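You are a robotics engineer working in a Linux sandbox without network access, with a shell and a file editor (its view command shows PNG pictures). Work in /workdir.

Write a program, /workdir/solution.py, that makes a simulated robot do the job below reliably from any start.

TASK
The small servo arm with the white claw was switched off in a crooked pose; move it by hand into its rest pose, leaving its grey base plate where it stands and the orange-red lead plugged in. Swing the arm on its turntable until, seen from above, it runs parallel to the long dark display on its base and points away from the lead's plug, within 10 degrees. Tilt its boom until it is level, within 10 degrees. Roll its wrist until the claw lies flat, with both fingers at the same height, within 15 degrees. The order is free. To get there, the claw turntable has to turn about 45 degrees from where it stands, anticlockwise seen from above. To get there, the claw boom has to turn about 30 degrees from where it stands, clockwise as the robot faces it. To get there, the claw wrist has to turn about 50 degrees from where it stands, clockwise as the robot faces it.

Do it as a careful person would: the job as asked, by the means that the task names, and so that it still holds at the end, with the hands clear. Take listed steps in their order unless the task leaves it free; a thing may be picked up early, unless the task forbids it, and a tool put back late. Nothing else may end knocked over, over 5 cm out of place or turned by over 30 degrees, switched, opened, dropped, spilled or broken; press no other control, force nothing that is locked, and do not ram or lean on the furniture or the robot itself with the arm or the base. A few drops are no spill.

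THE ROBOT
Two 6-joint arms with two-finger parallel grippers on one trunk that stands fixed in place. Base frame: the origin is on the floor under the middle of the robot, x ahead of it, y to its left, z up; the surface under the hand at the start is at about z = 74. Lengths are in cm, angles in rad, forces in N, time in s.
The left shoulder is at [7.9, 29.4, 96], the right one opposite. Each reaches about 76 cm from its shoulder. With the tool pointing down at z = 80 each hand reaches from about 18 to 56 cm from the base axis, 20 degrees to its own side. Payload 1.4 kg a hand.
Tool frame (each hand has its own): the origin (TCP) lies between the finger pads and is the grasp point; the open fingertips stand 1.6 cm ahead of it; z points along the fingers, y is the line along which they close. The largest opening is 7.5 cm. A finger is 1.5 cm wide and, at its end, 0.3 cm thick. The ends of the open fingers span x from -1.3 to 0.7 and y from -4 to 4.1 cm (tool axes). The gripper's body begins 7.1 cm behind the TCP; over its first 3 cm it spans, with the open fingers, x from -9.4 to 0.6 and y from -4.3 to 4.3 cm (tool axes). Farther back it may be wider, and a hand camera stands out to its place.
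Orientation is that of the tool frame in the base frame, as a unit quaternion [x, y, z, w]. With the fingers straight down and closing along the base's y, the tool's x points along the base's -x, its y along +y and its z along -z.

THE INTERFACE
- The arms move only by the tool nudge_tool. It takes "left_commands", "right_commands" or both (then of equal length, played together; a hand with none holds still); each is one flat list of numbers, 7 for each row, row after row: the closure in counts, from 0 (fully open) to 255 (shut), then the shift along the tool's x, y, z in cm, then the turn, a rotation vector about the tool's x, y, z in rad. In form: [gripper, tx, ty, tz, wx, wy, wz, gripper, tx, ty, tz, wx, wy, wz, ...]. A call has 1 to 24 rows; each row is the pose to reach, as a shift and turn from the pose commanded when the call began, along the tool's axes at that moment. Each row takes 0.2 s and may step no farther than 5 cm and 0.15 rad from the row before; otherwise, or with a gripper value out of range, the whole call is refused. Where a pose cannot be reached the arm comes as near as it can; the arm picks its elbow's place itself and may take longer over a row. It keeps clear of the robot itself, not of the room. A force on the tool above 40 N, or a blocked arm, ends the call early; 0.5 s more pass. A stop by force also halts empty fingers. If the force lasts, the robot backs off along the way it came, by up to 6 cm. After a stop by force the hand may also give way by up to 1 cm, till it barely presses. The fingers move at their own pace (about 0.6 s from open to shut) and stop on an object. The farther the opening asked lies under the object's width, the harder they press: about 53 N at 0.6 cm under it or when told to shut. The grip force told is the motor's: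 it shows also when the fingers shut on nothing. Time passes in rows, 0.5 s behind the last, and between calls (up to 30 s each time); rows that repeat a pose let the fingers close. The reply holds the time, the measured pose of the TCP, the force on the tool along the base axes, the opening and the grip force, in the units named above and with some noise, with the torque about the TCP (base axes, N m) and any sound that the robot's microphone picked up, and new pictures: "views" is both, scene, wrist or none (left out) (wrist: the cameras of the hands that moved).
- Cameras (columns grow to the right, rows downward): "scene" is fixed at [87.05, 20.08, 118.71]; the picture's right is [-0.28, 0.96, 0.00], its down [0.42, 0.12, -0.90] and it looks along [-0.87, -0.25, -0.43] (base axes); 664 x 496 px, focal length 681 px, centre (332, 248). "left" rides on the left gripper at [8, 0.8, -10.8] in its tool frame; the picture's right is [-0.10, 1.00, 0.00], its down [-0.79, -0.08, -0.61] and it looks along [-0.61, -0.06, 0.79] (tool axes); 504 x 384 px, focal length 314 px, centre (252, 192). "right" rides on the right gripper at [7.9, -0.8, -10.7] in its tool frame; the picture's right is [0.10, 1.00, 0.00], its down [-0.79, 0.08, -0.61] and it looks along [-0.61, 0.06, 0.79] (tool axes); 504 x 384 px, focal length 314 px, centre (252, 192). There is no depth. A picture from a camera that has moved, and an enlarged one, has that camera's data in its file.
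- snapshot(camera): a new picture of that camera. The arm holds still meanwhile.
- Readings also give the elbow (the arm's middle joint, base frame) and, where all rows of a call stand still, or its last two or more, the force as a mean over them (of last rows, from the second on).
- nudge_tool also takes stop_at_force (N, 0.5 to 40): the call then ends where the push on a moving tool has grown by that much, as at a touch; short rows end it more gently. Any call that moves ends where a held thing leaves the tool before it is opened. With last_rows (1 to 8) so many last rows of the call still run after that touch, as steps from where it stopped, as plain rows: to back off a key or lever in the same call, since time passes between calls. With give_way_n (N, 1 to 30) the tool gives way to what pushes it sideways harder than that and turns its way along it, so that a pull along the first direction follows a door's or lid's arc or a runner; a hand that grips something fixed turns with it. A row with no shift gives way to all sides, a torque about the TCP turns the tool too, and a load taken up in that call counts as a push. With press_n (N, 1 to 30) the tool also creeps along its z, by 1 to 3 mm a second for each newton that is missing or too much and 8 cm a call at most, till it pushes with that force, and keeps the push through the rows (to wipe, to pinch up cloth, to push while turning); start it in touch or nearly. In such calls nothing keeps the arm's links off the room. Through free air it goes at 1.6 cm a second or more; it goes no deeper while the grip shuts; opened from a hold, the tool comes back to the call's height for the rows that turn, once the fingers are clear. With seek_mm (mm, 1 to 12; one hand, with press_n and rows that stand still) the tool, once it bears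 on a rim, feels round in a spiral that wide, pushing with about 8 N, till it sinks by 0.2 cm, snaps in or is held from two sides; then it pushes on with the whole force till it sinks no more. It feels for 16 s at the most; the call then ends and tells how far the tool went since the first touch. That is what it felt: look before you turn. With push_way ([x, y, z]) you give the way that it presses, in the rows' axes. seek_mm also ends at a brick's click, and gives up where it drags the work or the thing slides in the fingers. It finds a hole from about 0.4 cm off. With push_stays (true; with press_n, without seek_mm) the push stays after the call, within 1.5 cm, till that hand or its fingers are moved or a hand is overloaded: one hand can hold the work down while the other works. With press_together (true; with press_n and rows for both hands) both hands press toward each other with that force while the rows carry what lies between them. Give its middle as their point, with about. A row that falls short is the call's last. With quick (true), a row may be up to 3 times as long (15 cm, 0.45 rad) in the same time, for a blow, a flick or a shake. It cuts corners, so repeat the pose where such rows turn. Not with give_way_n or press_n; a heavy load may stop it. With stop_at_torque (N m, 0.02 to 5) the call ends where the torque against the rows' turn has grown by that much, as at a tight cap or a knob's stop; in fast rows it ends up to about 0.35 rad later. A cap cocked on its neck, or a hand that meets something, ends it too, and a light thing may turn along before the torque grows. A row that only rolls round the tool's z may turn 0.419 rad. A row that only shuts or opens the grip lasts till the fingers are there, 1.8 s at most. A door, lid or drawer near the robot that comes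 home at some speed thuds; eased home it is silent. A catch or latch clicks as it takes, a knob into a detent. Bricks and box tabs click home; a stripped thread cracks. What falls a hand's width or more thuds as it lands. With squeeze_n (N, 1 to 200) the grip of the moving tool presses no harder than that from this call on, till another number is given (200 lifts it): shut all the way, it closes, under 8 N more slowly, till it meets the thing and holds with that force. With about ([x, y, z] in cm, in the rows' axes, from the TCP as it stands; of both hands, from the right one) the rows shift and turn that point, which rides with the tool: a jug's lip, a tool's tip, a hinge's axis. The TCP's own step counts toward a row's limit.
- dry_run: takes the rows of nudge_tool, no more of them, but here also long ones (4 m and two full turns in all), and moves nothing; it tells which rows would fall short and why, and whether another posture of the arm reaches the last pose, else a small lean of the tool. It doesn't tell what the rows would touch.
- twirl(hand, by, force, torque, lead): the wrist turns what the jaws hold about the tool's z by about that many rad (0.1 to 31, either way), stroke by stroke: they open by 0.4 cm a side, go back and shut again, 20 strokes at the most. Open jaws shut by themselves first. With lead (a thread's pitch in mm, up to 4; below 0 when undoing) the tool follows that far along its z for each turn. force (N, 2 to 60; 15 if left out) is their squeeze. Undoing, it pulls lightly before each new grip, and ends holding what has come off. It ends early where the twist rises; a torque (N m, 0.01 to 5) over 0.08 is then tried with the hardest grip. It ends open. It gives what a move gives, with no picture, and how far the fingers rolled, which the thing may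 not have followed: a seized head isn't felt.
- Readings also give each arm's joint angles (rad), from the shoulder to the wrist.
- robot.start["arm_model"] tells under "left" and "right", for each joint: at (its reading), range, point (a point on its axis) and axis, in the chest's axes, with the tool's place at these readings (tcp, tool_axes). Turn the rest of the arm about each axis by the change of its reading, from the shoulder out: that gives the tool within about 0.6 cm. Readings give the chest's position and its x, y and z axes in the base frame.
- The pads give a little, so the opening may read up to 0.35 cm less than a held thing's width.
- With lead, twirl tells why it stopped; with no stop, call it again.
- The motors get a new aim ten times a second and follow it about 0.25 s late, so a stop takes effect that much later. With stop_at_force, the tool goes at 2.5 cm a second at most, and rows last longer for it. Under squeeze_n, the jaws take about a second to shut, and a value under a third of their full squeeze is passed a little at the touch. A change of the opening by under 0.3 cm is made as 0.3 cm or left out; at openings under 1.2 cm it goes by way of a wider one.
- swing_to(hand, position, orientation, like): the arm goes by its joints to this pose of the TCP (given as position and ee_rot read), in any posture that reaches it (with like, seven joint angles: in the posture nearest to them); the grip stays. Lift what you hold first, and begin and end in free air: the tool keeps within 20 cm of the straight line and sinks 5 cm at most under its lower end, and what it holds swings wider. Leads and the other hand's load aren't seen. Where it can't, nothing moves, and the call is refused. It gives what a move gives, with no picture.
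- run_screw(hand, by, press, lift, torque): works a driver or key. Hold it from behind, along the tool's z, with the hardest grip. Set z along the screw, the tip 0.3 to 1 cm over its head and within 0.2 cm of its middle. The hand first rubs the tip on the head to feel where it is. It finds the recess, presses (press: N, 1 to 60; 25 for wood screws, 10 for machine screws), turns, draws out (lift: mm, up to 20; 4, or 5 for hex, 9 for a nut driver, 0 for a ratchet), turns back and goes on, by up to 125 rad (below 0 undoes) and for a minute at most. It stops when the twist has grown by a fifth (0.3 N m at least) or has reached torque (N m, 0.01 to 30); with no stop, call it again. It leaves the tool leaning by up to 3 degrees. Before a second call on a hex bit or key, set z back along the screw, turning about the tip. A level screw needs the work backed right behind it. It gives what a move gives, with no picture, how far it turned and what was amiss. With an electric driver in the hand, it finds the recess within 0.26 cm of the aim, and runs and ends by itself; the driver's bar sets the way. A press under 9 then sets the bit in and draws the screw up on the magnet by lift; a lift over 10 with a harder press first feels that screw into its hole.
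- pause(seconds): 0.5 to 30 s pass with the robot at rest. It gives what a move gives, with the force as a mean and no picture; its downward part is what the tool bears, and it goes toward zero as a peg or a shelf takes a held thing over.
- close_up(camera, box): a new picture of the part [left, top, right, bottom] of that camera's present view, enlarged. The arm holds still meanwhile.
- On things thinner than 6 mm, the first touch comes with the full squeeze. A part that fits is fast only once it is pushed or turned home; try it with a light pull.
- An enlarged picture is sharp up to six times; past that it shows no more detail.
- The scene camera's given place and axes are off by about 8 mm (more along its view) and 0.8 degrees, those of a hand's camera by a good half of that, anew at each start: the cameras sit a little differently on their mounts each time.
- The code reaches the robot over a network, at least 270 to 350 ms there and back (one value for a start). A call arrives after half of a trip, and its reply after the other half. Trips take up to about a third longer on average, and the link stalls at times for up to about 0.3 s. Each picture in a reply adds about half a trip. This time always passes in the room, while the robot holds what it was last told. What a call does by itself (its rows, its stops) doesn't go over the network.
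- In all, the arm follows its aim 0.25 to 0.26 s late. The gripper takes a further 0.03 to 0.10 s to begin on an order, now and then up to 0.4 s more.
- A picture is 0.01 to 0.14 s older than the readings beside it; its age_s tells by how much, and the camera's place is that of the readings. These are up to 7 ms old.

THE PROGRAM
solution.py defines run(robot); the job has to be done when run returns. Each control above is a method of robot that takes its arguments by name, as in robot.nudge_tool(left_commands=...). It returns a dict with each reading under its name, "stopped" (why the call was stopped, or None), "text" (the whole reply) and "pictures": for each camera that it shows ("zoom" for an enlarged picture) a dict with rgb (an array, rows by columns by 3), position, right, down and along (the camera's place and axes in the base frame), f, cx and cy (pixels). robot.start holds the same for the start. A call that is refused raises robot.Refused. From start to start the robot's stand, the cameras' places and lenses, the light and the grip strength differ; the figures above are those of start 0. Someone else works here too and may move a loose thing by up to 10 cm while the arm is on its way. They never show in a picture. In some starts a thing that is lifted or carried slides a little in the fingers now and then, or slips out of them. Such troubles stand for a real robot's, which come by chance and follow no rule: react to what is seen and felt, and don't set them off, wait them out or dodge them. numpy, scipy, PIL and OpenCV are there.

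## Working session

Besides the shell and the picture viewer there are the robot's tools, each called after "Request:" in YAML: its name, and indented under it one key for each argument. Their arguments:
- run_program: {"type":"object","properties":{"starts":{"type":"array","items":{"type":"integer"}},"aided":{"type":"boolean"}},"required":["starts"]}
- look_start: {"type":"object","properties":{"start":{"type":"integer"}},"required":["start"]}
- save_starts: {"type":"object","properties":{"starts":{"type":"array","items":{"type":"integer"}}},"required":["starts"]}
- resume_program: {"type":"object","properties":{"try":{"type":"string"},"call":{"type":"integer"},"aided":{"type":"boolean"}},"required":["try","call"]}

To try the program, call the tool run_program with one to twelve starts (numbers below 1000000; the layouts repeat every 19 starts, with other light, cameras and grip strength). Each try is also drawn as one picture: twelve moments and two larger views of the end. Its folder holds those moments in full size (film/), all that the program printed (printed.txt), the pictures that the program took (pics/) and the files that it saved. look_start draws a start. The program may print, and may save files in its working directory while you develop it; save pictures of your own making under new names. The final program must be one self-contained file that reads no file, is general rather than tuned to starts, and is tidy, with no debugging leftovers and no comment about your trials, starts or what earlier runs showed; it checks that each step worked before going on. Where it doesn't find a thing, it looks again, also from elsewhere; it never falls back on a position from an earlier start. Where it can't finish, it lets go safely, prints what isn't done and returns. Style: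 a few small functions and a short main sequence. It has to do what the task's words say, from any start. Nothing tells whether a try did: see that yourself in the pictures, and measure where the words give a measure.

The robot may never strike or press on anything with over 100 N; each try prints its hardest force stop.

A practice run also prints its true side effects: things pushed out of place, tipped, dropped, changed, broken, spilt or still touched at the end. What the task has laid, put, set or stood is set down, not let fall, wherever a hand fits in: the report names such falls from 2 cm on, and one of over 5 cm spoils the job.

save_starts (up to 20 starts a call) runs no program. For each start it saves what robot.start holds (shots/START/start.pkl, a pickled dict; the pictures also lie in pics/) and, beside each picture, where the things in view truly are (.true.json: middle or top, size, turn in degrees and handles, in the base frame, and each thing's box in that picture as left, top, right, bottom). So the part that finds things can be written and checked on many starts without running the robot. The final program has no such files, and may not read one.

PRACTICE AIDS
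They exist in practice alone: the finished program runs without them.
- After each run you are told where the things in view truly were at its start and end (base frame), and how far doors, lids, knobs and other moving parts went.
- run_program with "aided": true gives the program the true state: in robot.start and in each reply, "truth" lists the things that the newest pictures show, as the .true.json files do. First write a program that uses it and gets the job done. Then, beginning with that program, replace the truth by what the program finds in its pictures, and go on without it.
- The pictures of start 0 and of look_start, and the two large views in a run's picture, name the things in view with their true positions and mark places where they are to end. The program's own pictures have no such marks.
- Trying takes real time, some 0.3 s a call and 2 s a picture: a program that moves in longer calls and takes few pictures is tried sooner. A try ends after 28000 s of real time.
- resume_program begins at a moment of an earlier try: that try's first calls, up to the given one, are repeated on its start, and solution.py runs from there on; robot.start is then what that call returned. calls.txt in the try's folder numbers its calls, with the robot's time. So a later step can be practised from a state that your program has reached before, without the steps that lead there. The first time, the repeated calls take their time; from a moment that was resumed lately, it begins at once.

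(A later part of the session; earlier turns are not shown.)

```bash
cd /workdir; ls . dev runs; cat dev/core.py
```

```text
.:
dev
pics
runs
shots
solution.py
start0
view

dev:
__pycache__
ba.py
base.py
calib_views.pkl
core.py
hand.py
kin.py
model0.py
model1.pkl
mont.py
refine.py
showfits.py
t_reach.py
t_reach2.py
t_scene.py
t_tips.py
table.py
viz.py

runs:
003_start1
003_start21
003_start3
003_start40
004_start1
004_start21
005_start3
006_start3
007_start21
import itertools

import cv2
import numpy as np
from numpy.linalg import inv, norm
from scipy.spatial.transform import Rotation

X, Y, Z = np.eye(3)
TABLE = 74.0
CROOKED = np.array([-45.0, 30.0, 50.0])
BOOM_HEIGHT = 8.6
MIDDLE = np.array([2.0, -2.0, 7.0])
DARK, BRIGHT, VAGUE = -1, 1, 0
BASE, TURNTABLE, BOOM, WRIST = range(4)
PARTS = [
    (BASE, (0.0, -4.27, 1.32), (7.24, 1.7, 0.85), 0, DARK),
    (BASE, (-1.0, 0.0, 2.74), (4.04, 1.92, 3.68), 0, DARK),
    (BASE, (-1.02, 0.0, 3.67), (5.36, 1.82, 0.22), 0, DARK),
    *[(BASE, (x, y, 2.23), (0.36, 0.36, 2.66), 0, BRIGHT) for x in (-3.43, 1.4) for y in (-0.52, 0.52)],
    (BASE, (-5.22, 2.1, 1.22), (1.15, 1.76, 0.64), 0, DARK),
    (BASE, (-5.22, 2.1, 2.15), (0.3, 1.2, 1.22), 0, DARK),
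    (TURNTABLE, (0.0, -0.28, 5.35), (3.06, 3.84, 0.16), 0, DARK),
    (TURNTABLE, (0.0, -2.12, 7.85), (2.56, 0.16, 4.9), 0, DARK),
    (TURNTABLE, (0.0, -0.24, 7.52), (1.92, 3.6, 4.1), 0, DARK),
    (TURNTABLE, (0.0, 0.7, 9.9), (1.82, 0.22, 0.66), 0, DARK),
    *[(TURNTABLE, (x, -0.72, 10.0), (0.36, 2.64, 0.36), 0, BRIGHT) for x in (-0.52, 0.52)],
    *[(BOOM, (1.22, y, 0.0), (4.6, 0.16, 2.16), 0, DARK) for y in (-2.4, 2.4)],
    (BOOM, (3.48, -0.7, 0.0), (0.16, 6.32, 2.34), 0, DARK),
    (BOOM, (5.38, -1.0, 0.0), (3.64, 4.04, 1.92), 0, DARK),
    (BOOM, (6.33, -1.0, 0.0), (0.22, 5.34, 1.8), 0, DARK),
    *[(BOOM, (4.9, y, z), (2.64, 0.36, 0.36), 0, BRIGHT) for y in (-3.42, 1.4) for z in (-0.52, 0.52)],
    (WRIST, (8.0, 0.0, 0.0), (0.16, 2.7, 1.96), 0, DARK),
    (WRIST, (9.94, 0.0, -0.57), (3.58, 4.32, 0.22), 0, DARK),
    (WRIST, (10.3, -1.02, -1.73), (2.24, 1.14, 2.1), 0, DARK),
    (WRIST, (10.6, 0.0, -0.26), (1.95, 4.0, 0.4), 0, VAGUE),
    *[(WRIST, (11.7, 1.78 * s, 0.15), (3.7, 0.7, 0.45), 25 * s, VAGUE) for s in (-1, 1)],
    *[(WRIST, (15.4, 2.3 * s, 0.15), (4.2, 0.5, 0.45), -2 * s, VAGUE) for s in (-1, 1)],
    *[(WRIST, (16.56, 2.0 * s, 0.17), (1.9, 0.22, 1.36), 12 * s, DARK) for s in (-1, 1)],
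]


def pose(rotation=np.eye(3), place=(0, 0, 0)):
    matrix = np.eye(4)
    matrix[:3, :3], matrix[:3, 3] = rotation, place
    return matrix


def shift(place):
    return pose(place=place)


def turn(axis, degrees):
    return pose(Rotation.from_rotvec(axis * degrees, degrees=True).as_matrix())


def from_twist(twist):
    return shift(twist[:3]) @ turn(twist[3:], 1)


def to_twist(matrix):
    return np.r_[matrix[:3, 3], Rotation.from_matrix(matrix[:3, :3]).as_rotvec(degrees=True)]


def rotate(matrix, vectors):
    return np.einsum("...ij,...j->...i", matrix[..., :3, :3], vectors)


def apply(matrix, points):
    return rotate(matrix, points) + matrix[..., :3, 3]


def link_frames(joints):
    turntable = turn(Z, joints[0])
    boom = turntable @ shift(BOOM_HEIGHT * Z) @ turn(-Y, joints[1])
    return np.array([np.eye(4), turntable, boom, boom @ turn(X, joints[2])])


def camera_pose(picture):
    axes = np.column_stack([picture[name] for name in ("right", "down", "along")])
    return pose(Rotation.from_matrix(axes).as_matrix(), picture["position"])


def project(picture, points):
    return points[..., :2] / points[..., 2:] * picture["f"] + [picture["cx"] - 0.5, picture["cy"] - 0.5]


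LINK = np.array([part[0] for part in PARTS])
PLACE = np.array([shift(part[1]) @ turn(Z, part[3]) for part in PARTS])
HALF = np.array([part[2] for part in PARTS]) / 2
TONE = np.array([part[4] for part in PARTS])


def edge_samples(spacing=0.25):
    rows = []
    for link, place, half in zip(LINK, PLACE, HALF):
        for axis, sides in itertools.product(range(3), itertools.product((-1.0, 1.0), repeat=2)):
            count = int(2 * half[axis] / spacing)
            for step in range(count):
                corner = np.insert(sides, axis, (2 * step + 1) / count - 1)
                rows.append((link, apply(place, corner * half), place[:3, axis]))
    return [np.array(column) for column in zip(*rows)]


EDGE_LINK, EDGE_POINT, EDGE_WAY = edge_samples()


def cast(boxes, rays):
    back = inv(boxes)
    way = back[:, :3, :3].transpose(1, 0, 2) @ rays.T + 1e-12
    eye, half = back[:, :3, 3].T[..., None], HALF.T[..., None]
    low, high = (-half - eye) / way, (half - eye) / way
    enter, leave = np.minimum(low, high).max(0), np.maximum(low, high).min(0)
    enter[enter > leave] = np.inf
    depth = enter.min(0)
    return np.where(np.isinf(depth), BRIGHT, TONE[enter.argmin(0)]), depth


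def outline(view, joints, gap):
    frames = view @ link_frames(joints)
    boxes = frames[LINK] @ PLACE
    points = apply(frames[EDGE_LINK], EDGE_POINT)
    across = np.cross(points, rotate(frames[EDGE_LINK], EDGE_WAY))
    index = np.flatnonzero((cast(boxes, points)[1] > 0.997) & (norm(across, axis=1) > 0.3 * norm(points, axis=1)))
    points, across = points[index], across[index] / norm(across[index], axis=1, keepdims=True)
    tones = np.array([cast(boxes, points + step * across)[0] for step in (gap, 0.01, -0.01, -gap)])
    contrast = tones[:2].sum(0) - tones[2:].sum(0)
    keep = abs(contrast) == 4
    normals = across[keep, :2] * contrast[keep, None]
    return index[keep], normals / norm(normals, axis=1, keepdims=True)


def edge_pixels(picture, view, joints, index):
    return project(picture, apply((view @ link_frames(joints))[EDGE_LINK[index]], EDGE_POINT[index]))


def pixels_per_cm(picture, view):
    return picture["f"] / apply(view, MIDDLE)[2]


def grey_of(picture):
    return picture["rgb"][..., :2].mean(2).astype(np.float32)


def find_edges(grey, pixels, normals, reach):
    steps = np.linspace(-2.5, 2.5, 21) * reach
    at = (pixels[:, None] + steps[:, None] * normals[:, None]).astype(np.float32)
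    smooth = cv2.GaussianBlur(grey, (0, 0), max(0.6, reach / 5))
    level = cv2.remap(smooth, at[..., 0], at[..., 1], cv2.INTER_LINEAR, borderValue=np.nan)
    rise = (level[:, 2:] - level[:, :-2]) / (level[:, 2:] + level[:, :-2] + 60)
    votes = np.maximum(np.nan_to_num(rise), 0) ** 2 * np.exp(-0.5 * (steps[1:-1] / reach) ** 2)
    total = votes.sum(1)
    return votes @ steps[1:-1] / (total + 1e-9), total / (total + 0.01), np.isfinite(rise[:, 9])


def slide(picture, view, joints, reach):
    """Shift the view across the picture by up to reach cm to where the outline suits it best."""
    scale = 3.0 / pixels_per_cm(picture, view)
    small = cv2.GaussianBlur(cv2.resize(grey_of(picture), None, fx=scale, fy=scale, interpolation=cv2.INTER_AREA), (0, 0), 0.8)
    slope = np.dstack(np.gradient(small)[::-1]) / (small[..., None] + 30)
    index, normals = outline(view, joints, 0.3)
    pixels = np.round((edge_pixels(picture, view, joints, index) + 0.5) * scale - 0.5).astype(int)
    span = int(3.0 * reach)
    slope = np.pad(np.nan_to_num(slope), ((2 * span, 2 * span), (2 * span, 2 * span), (0, 0)))
    score = np.zeros((2 * span + 1, 2 * span + 1))
    for (column, row), normal in zip(pixels + span, normals):
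        window = slope[max(row, 0):row + 2 * span + 1, max(column, 0):column + 2 * span + 1]
        if window.shape[:2] == score.shape and min(row, column) >= 0:
            score += np.clip(window @ normal, -0.1, 0.2) - 0.5 * np.minimum(abs(window @ [-normal[1], normal[0]]), 0.2)
    row, column = np.unravel_index(score.argmax(), score.shape)
    middle = apply(view, MIDDLE)
    moved = middle + np.array([column - span, row - span, 0]) / 3.0
    swing = Rotation.align_vectors([moved], [middle])[0]
    return pose(swing.as_matrix()) @ view, score.max() / len(index)


def fit(pictures, views, joints, joint_spread):
    def nudged(state, i):
        return views[i] @ shift(MIDDLE) @ from_twist(state[3 + 6 * i:9 + 6 * i]) @ shift(-MIDDLE), joints + state[:3]

    state = np.zeros(3 + 6 * len(views))
    prior = np.diag(1 / np.r_[np.full(3, joint_spread), np.tile([2.0, 2.0, 2.0, 4.0, 4.0, 4.0], len(views))] ** 2)
    greys = [grey_of(picture) for picture in pictures]
    for reach in (0.6, 0.45, 0.33, 0.25, 0.18, 0.13, 0.1):
        outlines = [outline(*nudged(state, i), max(reach / 2, 0.1)) for i in range(len(views))]
        for _ in range(3):
            weight_sum, pull, matches = prior.copy(), -prior @ state, []
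            for i, (picture, (index, normals)) in enumerate(zip(pictures, outlines)):
                scale = pixels_per_cm(picture, views[i])
                pixels = edge_pixels(picture, *nudged(state, i), index)
                offset, weight, seen = find_edges(greys[i], pixels, normals, max(reach * scale, 1.5))
                offset /= scale
                weight = weight / (1 + (2 * offset / reach) ** 2) ** 2
                slopes = np.zeros((len(index), len(state)))
                for k in (0, 1, 2, *range(3 + 6 * i, 9 + 6 * i)):
                    moved = edge_pixels(picture, *nudged(state + 1e-3 * np.eye(len(state))[k], i), index)
                    slopes[:, k] = ((moved - pixels) * normals).sum(1) / (1e-3 * scale)
                weight_sum += slopes.T @ (slopes * weight[:, None]) / (2 * reach) ** 2
                pull += slopes.T @ (weight * offset) / (2 * reach) ** 2
                matches.append((EDGE_LINK[index][seen], (weight > 0.25)[seen]))
            state += np.linalg.solve(weight_sum, pull)
    spread = np.sqrt(np.diag(inv(weight_sum)))[:3]
    return [nudged(state, i)[0] for i in range(len(views))], joints + state[:3], spread, matches


def search(picture, joints):
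    """Look for the servo arm anywhere on the table."""
    red, green, blue = cv2.GaussianBlur(picture["rgb"].astype(np.float32), (0, 0), 1).transpose(2, 0, 1)
    red, blue = red * np.percentile(green, 85) / np.percentile(red, 85), blue * np.percentile(green, 85) / np.percentile(blue, 85)
    brass = (blue < 0.6 * green) & (green > 0.65 * red) & (green > 40)
    navy = (blue > 1.2 * green + 3) & (green < 110)
    size = picture["f"] / 681 * 22
    heat = np.minimum(*[cv2.GaussianBlur(mask.astype(np.float32), (0, 0), size) for mask in (brass, navy)])
    camera, guesses = camera_pose(picture), []
    for _ in range(3):
        row, column = np.unravel_index(heat.argmax(), heat.shape)
        cv2.circle(heat, (int(column), int(row)), int(4 * size), 0, -1)
        ray = rotate(camera, np.array([column - picture["cx"], row - picture["cy"], picture["f"]]))
        spot = camera[:3, 3] + ray * (TABLE + 10 - camera[2, 3]) / ray[2]
        if ray[2] >= 0 or norm(spot[:2]) > 80:
            continue
        for yaw in range(0, 360, 15):
            view = inv(camera) @ shift(spot) @ turn(Z, yaw) @ shift(-MIDDLE - 3 * Z)
            view, _ = slide(picture, view, joints, 8)
            guesses.append(slide(picture, stand_on_table(camera, view), joints, 1.5))
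    return sorted(guesses, key=lambda guess: -guess[1])


def stand_on_table(camera, view):
    """The nearest view in which the base stands upright on the table and the middle stays on its ray."""
    rig = camera @ view
    ray = apply(rig, MIDDLE) - camera[:3, 3]
    middle = camera[:3, 3] + ray * (TABLE + MIDDLE[2] - camera[2, 3]) / ray[2]
    return inv(camera) @ shift(middle) @ turn(Z, np.degrees(np.arctan2(rig[1, 0], rig[0, 0]))) @ shift(-MIDDLE)
```

```bash
cd /workdir; cat dev/hand.py; echo -------; cat solution.py; echo ------; cat dev/viz.py; echo -----; cat dev/kin.py; echo ----; cat dev/t_scene.py; echo ----; cat dev/showfits.py; echo; cat dev/t_tips.py
```

```text
from core import *
import pickle
np.set_printoptions(precision=2,suppress=True,linewidth=170)
def facing(z,y,place):
    z=np.array(z,float)/norm(z); y=np.array(y,float)-z*(np.dot(y,z)); y/=norm(y)
    return pose(np.c_[np.cross(y,z),y,z],place)
def between(a,b,step=3.0,angle=7.0):
    tw=to_twist(inv(a)@b); n=int(max(norm(tw[:3])/step,norm(tw[3:])/angle))+1
    return [a@from_twist(tw*k/n) for k in range(1,n+1)]
def tips(pic):
    g=cv2.GaussianBlur(grey_of(pic),(0,0),0.7); out=[]
    for x0,x1 in ((110,230),(280,400)):
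        w=g[90:230,x0:x1]; lo=np.percentile(w,8); hi=np.percentile(w,70)
        m=(w<(lo+hi)/2).astype(np.uint8); n,lab,st,_=cv2.connectedComponentsWithStats(m)
        k=1+st[1:,4].argmax(); ys,xs=np.nonzero(lab==k); top=ys.min(); sel=ys<top+5
        out.append([xs[sel].mean()+x0,top+90-.5])
    return np.array(out)
LOG=[]
class Hand:
    def __init__(s,robot,side):
        s.robot,s.side,s.last,s.closure=robot,side,robot.start,0
        s.aim=s.read(); s.mount=inv(s.aim)@camera_pose(robot.start['pictures'][side]); s.offset=np.eye(4)
    def read(s):
        return pose(Rotation.from_quat(s.last[s.side+'_ee_rot']).as_matrix(),s.last[s.side+'_position'])
    def follow(s,poses,**kw):
        for i in range(0,len(poses),24):
            rows=[]
            for P in poses[i:i+24]:
                t=to_twist(inv(s.aim)@P); rows+=[s.closure,*t[:3],*np.radians(t[3:])]
            s.last=s.robot.nudge_tool(**{s.side+'_commands':[float(x) for x in rows]},**kw)
            s.aim=P; LOG.append((s.side,s.aim,s.last))
            if s.last['stopped']:
                print('STOPPED',s.last['stopped']); s.aim=s.read(); break
        return s.last
    def move(s,G,hold=1,step=3.,angle=7.,**kw):
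        return s.follow(between(s.aim,G,step,angle)+[G]*hold,**kw)
    def lag(s):
        P=s.read(); return np.r_[P[:3,3]-s.aim[:3,3],Rotation.from_matrix(P[:3,:3]@s.aim[:3,:3].T).as_rotvec(degrees=True)]
    def calibrate(s,pic):
        from scipy.optimize import least_squares
        uv=tips(pic); P=np.array([[.62,-3.95,1.6],[.62,3.95,1.6]])
        r=least_squares(lambda d:(project(pic,apply(inv(shift(d)@s.mount),P))-uv).ravel(),np.zeros(3))
        s.mount=shift(r.x)@s.mount; print('tips',uv.ravel(),'mount',r.x,'res',r.fun)
    def true(s):
        return s.read()@s.offset
    def look(s,rig,joints,pic=None,reach=3,spread=5):
        pic=pic or s.last['pictures'][s.side]
        view=inv(s.true()@s.mount)@rig
        if reach: view,sc=slide(pic,view,joints,reach)
        v,q,sp,m=fit([pic],[view],joints,spread)
        s.offset=inv(s.read())@rig@inv(v[0])@inv(s.mount)
        print('  look q',q,sp,'match',np.array([m[0][1][m[0][0]==l].mean() if (m[0][0]==l).any() else 0 for l in range(4)]),'offset',to_twist(s.offset))
        LOG.append(('fit',pic,v[0],q))
        return q
    def goto(s,G,**kw):
        return s.move(G@inv(s.offset),**kw)
def truth(r): return {t['name']:t for t in r['truth']}
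def show(r,side='right'):
    th=truth(r)
    g=lambda n,k: th.get(n,{}).get(k)
    print('  TRUE',[g('claw '+n,'now') for n in ('turntable','boom','wrist','thumb')],g('servo claw rig','centre'),g('servo claw rig','yaw'),g('servo claw rig','tilt'),'F',r.get(side+'_mean force',r[side+'_wrist_force']),'M',r[side+'_moment'],'w',r[side+'_width'],r[side+'_finger_force'],[l for l in r['text'].split('\n') if 'sound' in l or 'short' in l])
def grip_pose(a,tip=(8.85,0,-1.25)):
    return facing([-np.cos(np.radians(a)),0,-np.sin(np.radians(a))],[0,-1,0],tip)@shift([.2,0,-1.6])
-------
import sys; sys.path.insert(0,'/workdir/dev')
from hand import *
def run(robot):
    try: main(robot)
    finally: pickle.dump(LOG,open('log.pkl','wb'))
def main(robot):
    th=truth(robot.start); rig=shift(th['claw turntable']['pivot'][:2]+[74])@turn(Z,-90)
    L,R=Hand(robot,'left'),Hand(robot,'right')
    for H,sg in ((L,1),(R,-1)):
        H.move(facing([.4,0,-1],[0,1,0],[*H.aim[:2,3],102]),hold=0)
        r=H.move(facing([.4,0,-1],[0,1,0],[30,26*sg,100]),views='wrist'); print(H.lag()); H.calibrate(r['pictures'][H.side])
    q=CROOKED; G=lambda q,back=0: rig@link_frames(q)[3]@grip_pose(52)@shift([0,0,-back])
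    for back in (14,5):
        r=R.goto(G(q,back),views='wrist'); print(back,'lag',R.lag()); R.look(rig,q,reach=4 if back>10 else 1.5); print('  at',to_twist(inv(G(q,back))@R.true()))
    r=R.goto(G(q),views='both',step=1); R.look(rig,q,reach=0); print('  at',to_twist(inv(G(q))@R.true())); show(r)
    R.closure=255; r=R.follow([R.aim]*6,squeeze_n=15,views='both'); show(r)
    for t in np.linspace(1,0,6)[1:]:
        r=R.follow([G(q*u)@inv(R.offset) for u in np.linspace(t+.2,t,6)[1:]]+[G(q*t)@inv(R.offset)]*2,views='scene' if t==0 else 'none')
    show(r); A=R.aim
    for d in (.5,1,1.5,2,3,0,-1,-2,-3):
        r=R.move(shift([0,-d,0])@A,step=.3,hold=3,views='scene'); print(d,R.lag()); show(r)
    R.closure=0; r=R.follow([R.aim]*4,views='both'); show(r)
    r=R.goto(G(q*0,8),views='both'); show(r); R.look(rig,q*0)
------
import cv2,numpy as np,pickle,json,os,time,sys
np.set_printoptions(precision=2,suppress=True,linewidth=170)
def draw(C,pic,view,q,sc=1.0,gap=.1):
    im=(255*(pic['rgb'][...,::-1]/255.)**.7).astype(np.uint8); im=cv2.resize(im,None,fx=sc,fy=sc,interpolation=cv2.INTER_CUBIC)
    idx,n=C.outline(view,q,gap); uv=C.edge_pixels(pic,view,q,idx)
    for (u,v),l in zip((uv+.5)*sc,C.EDGE_LINK[idx]): cv2.circle(im,(int(u),int(v)),1 if C.pixels_per_cm(pic,view)*sc>20 else 0,[(0,255,0),(0,0,255),(255,255,0),(255,0,255)][l],-1)
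    return im
def mont(ims,cols,f):
    h=max(i.shape[0] for i in ims); w=max(i.shape[1] for i in ims); ims=[cv2.copyMakeBorder(i,0,h-i.shape[0],0,w-i.shape[1],0) for i in ims]
    while len(ims)%cols: ims.append(ims[0]*0)
    cv2.imwrite(f,np.vstack([np.hstack(ims[i:i+cols]) for i in range(0,len(ims),cols)]))
def true_start(s):
    th={t['name']:t for t in json.load(open(f'/workdir/shots/{s}/pics/000_scene.true.json'))['things']}
    return np.array(th['claw turntable']['pivot'][:2]+[74.])
-----
import numpy as np, pickle
from scipy.spatial.transform import Rotation as Rot
from scipy.optimize import least_squares
np.set_printoptions(precision=2,suppress=True,linewidth=160)
AM=pickle.load(open('/workdir/shots/0/start.pkl','rb'))['arm_model']
def T(R=np.eye(3),p=(0,0,0)):
    M=np.eye(4); M[:3,:3]=R; M[:3,3]=p; return M
def turn(axis,ang,pt=(0,0,0)):
    R=Rot.from_rotvec(np.array(axis,float)*ang).as_matrix(); return T(R,np.array(pt)-R@np.array(pt))
def fk(h,q,pts=False):
    m=AM[h]; M=T(p=(0,0,96)); P=[]
    for i in range(7):
        P.append((M@np.r_[m['point'][i],1])[:3])
        M=M@turn(m['axis'][i],q[i]-m['at'][i],m['point'][i])
    M=M@T(np.array(m['tool_axes']).T,m['tcp'])
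    return (M,P) if pts else M
def ik(h,G,q0=None):
    m=AM[h]; idx=[0,1,3,4,5,6]; r=np.array(m['range'])[idx]
    q=np.array(m['at'] if q0 is None else q0,float)
    def res(x):
        q[idx]=x; M=fk(h,q)
        return np.r_[M[:3,3]-G[:3,3],20*Rot.from_matrix(M[:3,:3].T@G[:3,:3]).as_rotvec()]
    s=least_squares(res,np.clip(q[idx],r[:,0]+1e-3,r[:,1]-1e-3),bounds=(r[:,0],r[:,1]))
    q[idx]=s.x
    return q.copy(),np.linalg.norm(s.fun),np.minimum(s.x-r[:,0],r[:,1]-s.x).min()
def frame(z,y,p):
    z=np.array(z,float); z/=np.linalg.norm(z); y=np.array(y,float); y-=z*(y@z); y/=np.linalg.norm(y)
    return T(np.c_[np.cross(y,z),y,z],p)
def camT(h):
    s=1 if h=='left' else -1
    a=np.array([-0.609,-0.06*s,0.791]); r=np.array([-0.097*s,0.995,0]); 
    return frame(a,np.cross(a,r),[7.96,0.82*s,-10.74])
def viewpose(h,target,az,el,dist,roll=0,up=14):
    d=-np.array([np.cos(np.radians(el))*np.cos(np.radians(az)),np.cos(np.radians(el))*np.sin(np.radians(az)),np.sin(np.radians(el))])
    C=frame(d,[0,0,1] if el<89 else [-np.cos(np.radians(az)),-np.sin(np.radians(az)),0],np.array(target)-d*dist)@turn([0,0,1],np.radians(roll))@turn([1,0,0],-np.radians(up))
    return C@np.linalg.inv(camT(h))
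if __name__=='__main__':
    for h in ('left','right'):
        print(h,camT(h)[:3])
    tg=[47,2,82]
    for h,azs in (('left',(60,90,120,150,180)),('right',(-60,-90,-120,-150,180))):
        for az in azs:
            for el in (15,35,60,85):
              for roll in (0,180):
                G=viewpose(h,tg,az,el,27,roll)
                q,e,m=ik(h,G)
                if e<.1: print(h,az,el,roll,G[:3,3],G[:3,2],q,round(m,2))
----
from viz import *
import core as C
for s in sorted(int(x) for x in os.listdir('../shots')):
    d=pickle.load(open(f'../shots/{s}/start.pkl','rb')); pic=d['pictures']['scene']; t=time.time()
    g=C.search(pic,C.CROOKED); t1=time.time()-t; cam=C.camera_pose(pic)
    yaw=lambda v:np.degrees(np.arctan2((cam@v)[1,0],(cam@v)[0,0]))
    v,q,sp,m=C.fit([pic],[g[0][0]],C.CROOKED,5)
    rig=cam@v[0]; e=C.to_twist(C.shift(-true_start(s))@rig@C.turn(C.Z,90))
    print(s,[(round(yaw(a)),round(float(b),3)) for a,b in g[:3]],'err',e,'q',q,sp,'match',np.array([m[0][1][m[0][0]==l].mean() for l in range(4)]),round(t1,1),round(time.time()-t-t1,1))
----
from viz import *
import core as C
L=pickle.load(open(f'../runs/{sys.argv[1]}/log.pkl','rb'))
mont([draw(C,l[1],l[2],l[3],1.3) for l in L if l[0]=='fit'],3,'../view/a.png')

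from viz import *
import core as C
from base import camT
def tips(pic):
    g=cv2.GaussianBlur(pic['rgb'].astype(np.float32).mean(2),(0,0),0.7); out=[]
    for x0,x1 in ((110,230),(280,400)):
        w=g[90:230,x0:x1]; lo=np.percentile(w,8); hi=np.percentile(w,70)
        m=(w<(lo+hi)/2).astype(np.uint8); n,lab,st,_=cv2.connectedComponentsWithStats(m)
        k=1+st[1:,4].argmax(); ys,xs=np.nonzero(lab==k); top=ys.min(); sel=ys<top+5
        out.append([xs[sel].mean()+x0,top+90-.5])
    return np.array(out)
for h in ('right','left'):
    A=[]
    for s in sorted(int(x) for x in os.listdir('../shots')):
        pic=pickle.load(open(f'../shots/{s}/start.pkl','rb'))['pictures'][h]; A.append(tips(pic).ravel())
    A=np.array(A); print(h); 
    ok=(np.abs(A[:,2]-A[:,0]-np.median(A[:,2]-A[:,0]))<18)&(np.abs(A[:,3]-A[:,1]-np.median(A[:,3]-A[:,1]))<8)
    print(ok.sum(),A[ok].mean(0),A[ok].std(0),np.median(A[ok],0), (A[ok,2]-A[ok,0]).mean(),(A[ok,2]-A[ok,0]).std())
    for x in (-1.3,-1,-.3,.7):
        print(x,C.project(pic,C.apply(np.linalg.inv(camT(h)),np.array([[x,-3.9,1.6],[x,3.9,1.6]]))).ravel())
s,out=pickle.load(open('../runs/005_start3/views.pkl','rb'))
mont([cv2.resize(out[1][2][2]['pictures']['zoom']['rgb'][...,::-1],None,fx=1.3,fy=1.3),cv2.resize(out[6][1]['pictures']['right']['rgb'][...,::-1],None,fx=1.3,fy=1.3),cv2.resize(cv2.imread('../shots/8/pics/000_scene.png')[100:240,20:300],None,fx=2.5,fy=2.5)],3,'../view/a.png')
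```

View /workdir/start0/pics/000_scene.png

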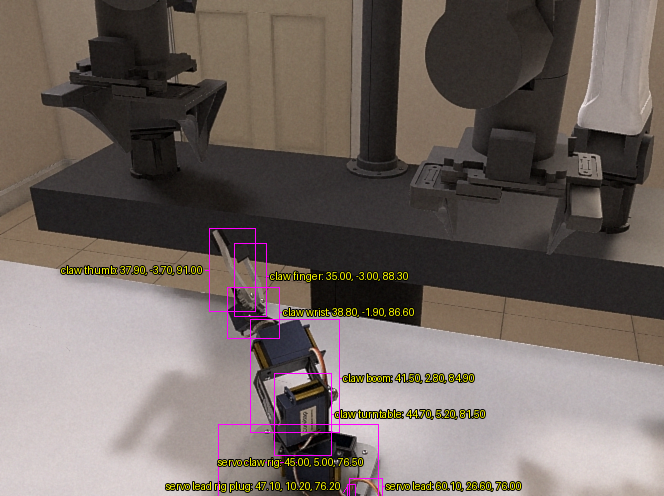

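```bash
cd /workdir; ls runs/007_start21 runs/007_start21/pics; cat runs/007_start21/printed.txt; cat runs/007_start21/calls.txt | cut -c1-200
```

```text
runs/007_start21:
calls.txt
film
film.png
log.pkl
pics
printed.txt
solution.py

runs/007_start21/pics:
000_left.json
000_left.png
000_right.json
000_right.png
000_scene.json
000_scene.png
002_left.json
002_left.png
005_right.json
005_right.png
006_right.json
006_right.png
008_right.json
008_right.png
009_right.json
009_right.png
009_scene.json
009_scene.png
010_right.json
010_right.png
010_scene.json
010_scene.png
016_scene.json
016_scene.png
017_scene.json
017_scene.png
018_scene.json
018_scene.png
019_scene.json
019_scene.png
020_scene.json
020_scene.png
021_scene.json
021_scene.png
022_scene.json
022_scene.png
023_scene.json
023_scene.png
024_scene.json
024_scene.png
025_scene.json
025_scene.png
026_right.json
026_right.png
026_scene.json
026_scene.png
027_right.json
027_right.png
027_scene.json
027_scene.png
[-0.09 -0.15 -0.08  0.23  0.24  0.04]
tips [176.25 156.5  366.95 135.5 ] mount [-0.92 -0.98  0.98] res [-0.21 -2.52  0.2   2.43]
[ 0.04  0.12 -0.06 -0.29  0.6  -0.29]
tips [145.97 144.5  324.23 159.5 ] mount [-0.15  0.79  0.27] res [ 0.01 -0.08 -0.01  0.08]
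14 lag [-0.11 -0.1   0.28  0.64  0.15 -0.25]
  look q [-44.74  29.29  50.02] [0.94 0.84 1.43] match [0.5  0.66 0.54 0.64] offset [ 0.38 -0.02  0.26  2.2   0.27 -0.16]
  at [ 0.52 -0.14  0.01  1.85  0.01  0.4 ]
5 lag [ 0.01 -0.04  0.65  0.42 -0.56 -0.23]
  look q [-44.78  30.38  50.41] [1.2  1.03 1.48] match [0.44 0.65 0.65 0.47] offset [ 0.16 -0.13 -0.02  1.51  0.99 -1.13]
  at [-0.15 -0.56 -0.74 -0.27  0.45 -0.43]
  look q [-44.02  30.99  50.37] [1.56 1.48 1.11] match [0.31 0.88 0.84 0.51] offset [-0.   -0.27  0.13  1.22  0.96 -1.93]
  at [-0.26 -0.5  -0.4   0.06 -0.25 -0.21]
  TRUE [-45.0, 29.9, 50.0, 17.5] [50.0, 5.0, 76.5] -90.0 0 F [0.3, 1.0, 2.8] M [-0.02, 0.0, -0.03] w 7.5 0.0 []
  TRUE [-45.1, 29.7, 50.0, 17.5] [50.0, 5.0, 76.5] -90.0 0 F [-1.37, -1.48, 0.43] M [0.08, -0.03, -0.01] w 4.4 10.6 []
  TRUE [-1.4, 1.1, -0.5, 17.5] [50.0, 5.0, 76.5] -90.0 0 F [-6.83, -1.66, 0.6] M [0.0, -0.03, -0.04] w 4.38 9.0 []
0.5 [ 0.18  0.69  0.64  0.55 -1.04  0.02]
  TRUE [-1.1, 1.0, -0.7, 17.5] [50.0, 5.0, 76.5] -90.0 0 F [-3.85, 0.66, 0.41] M [-0.13, -0.02, -0.12] w 4.38 9.7 []
1 [ 0.27  1.12  0.69  1.17 -1.21  0.21]
  TRUE [-0.8, 1.3, -0.6, 17.5] [50.0, 5.0, 76.5] -90.0 0 F [0.69, 3.07, 0.7] M [-0.11, 0.1, -0.16] w 4.38 9.3 []
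1.5 [ 0.37  1.58  0.72  2.13 -1.56  0.93]
  TRUE [-0.1, 1.3, -0.1, 17.5] [50.0, 5.0, 76.5] -90.0 0 F [2.49, 4.56, 0.38] M [-0.14, 0.1, -0.16] w 4.38 9.3 []
2 [ 0.49  1.96  0.66  2.97 -1.85  1.24]
  TRUE [0.3, 1.1, 0.2, 17.5] [50.0, 5.0, 76.5] -90.0 0 F [4.45, 5.68, 0.33] M [-0.11, 0.06, -0.15] w 4.38 8.9 []
3 [ 0.58  2.55  0.6   4.04 -2.05  1.75]
  TRUE [0.9, 1.8, 0.4, 17.5] [50.0, 4.9, 76.7] -90.0 2 F [6.63, 6.91, 0.04] M [0.02, 0.04, -0.06] w 4.38 9.2 []
0 [ 0.17  0.4   0.78  1.66 -1.19  0.64]
  TRUE [-0.5, 1.8, -0.3, 17.5] [50.0, 5.0, 76.5] -90.0 0 F [-6.83, -2.5, 0.66] M [0.15, -0.08, 0.09] w 4.4 9.7 []
-1 [-0.   -0.5   0.43 -0.04 -0.04 -0.13]
  TRUE [-1.6, -0.5, -0.3, 17.5] [50.0, 5.0, 76.5] -90.0 0 F [-7.32, -4.16, 0.83] M [0.16, -0.06, 0.08] w 4.37 16.0 []
-2 [-0.12 -1.37  0.19 -1.17  0.59 -0.66]
  TRUE [-2.1, -1.9, -0.1, 17.5] [50.0, 5.0, 76.5] -90.0 0 F [-7.02, -6.1, 1.19] M [0.13, -0.02, 0.12] w 4.35 15.5 []
-3 [-0.33 -2.13 -0.55 -2.92  1.7  -1.54]
  TRUE [-3.6, -6.6, 0.8, 17.5] [50.0, 5.0, 76.5] -90.0 0 F [-7.94, -7.3, 0.51] M [0.07, 0.03, 0.07] w 4.35 14.2 []
  TRUE [-3.6, -6.6, 0.8, 17.5] [50.0, 5.0, 76.5] -90.0 0 F [-5.1, -2.96, 0.23] M [-0.12, 0.01, 0.01] w 7.5 0.0 []
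  TRUE [-3.6, -6.6, 0.8, 17.5] [50.0, 5.0, 76.5] -90.0 0 F [1.2, 0.9, -2.0] M [-0.03, -0.02, -0.04] w 7.5 0.0 []
  look q [-1.16  0.09  0.4 ] [1.41 2.12 2.17] match [0.33 0.61 0.45 0.15] offset [ 0.25 -0.31 -0.17 -0.48  1.45 -1.24]
1 1.5 s nudge_tool
2 3.7 s nudge_tool
3 5.6 s nudge_tool
4 7.7 s nudge_tool
5 11.3 s nudge_tool
6 13.2 s nudge_tool
7 15.7 s nudge_tool
8 20.1 s nudge_tool
9 22.6 s nudge_tool
10 24.8 s nudge_tool
11 27.1 s nudge_tool
12 29.2 s nudge_tool
13 31.4 s nudge_tool
14 33.5 s nudge_tool
15 35.4 s nudge_tool
16 37.4 s nudge_tool
17 39.4 s nudge_tool
18 41.8 s nudge_tool
19 45.4 s nudge_tool
20 48.2 s nudge_tool
21 50.6 s nudge_tool
22 53.0 s nudge_tool
23 55.0 s nudge_tool
24 57.1 s nudge_tool
```

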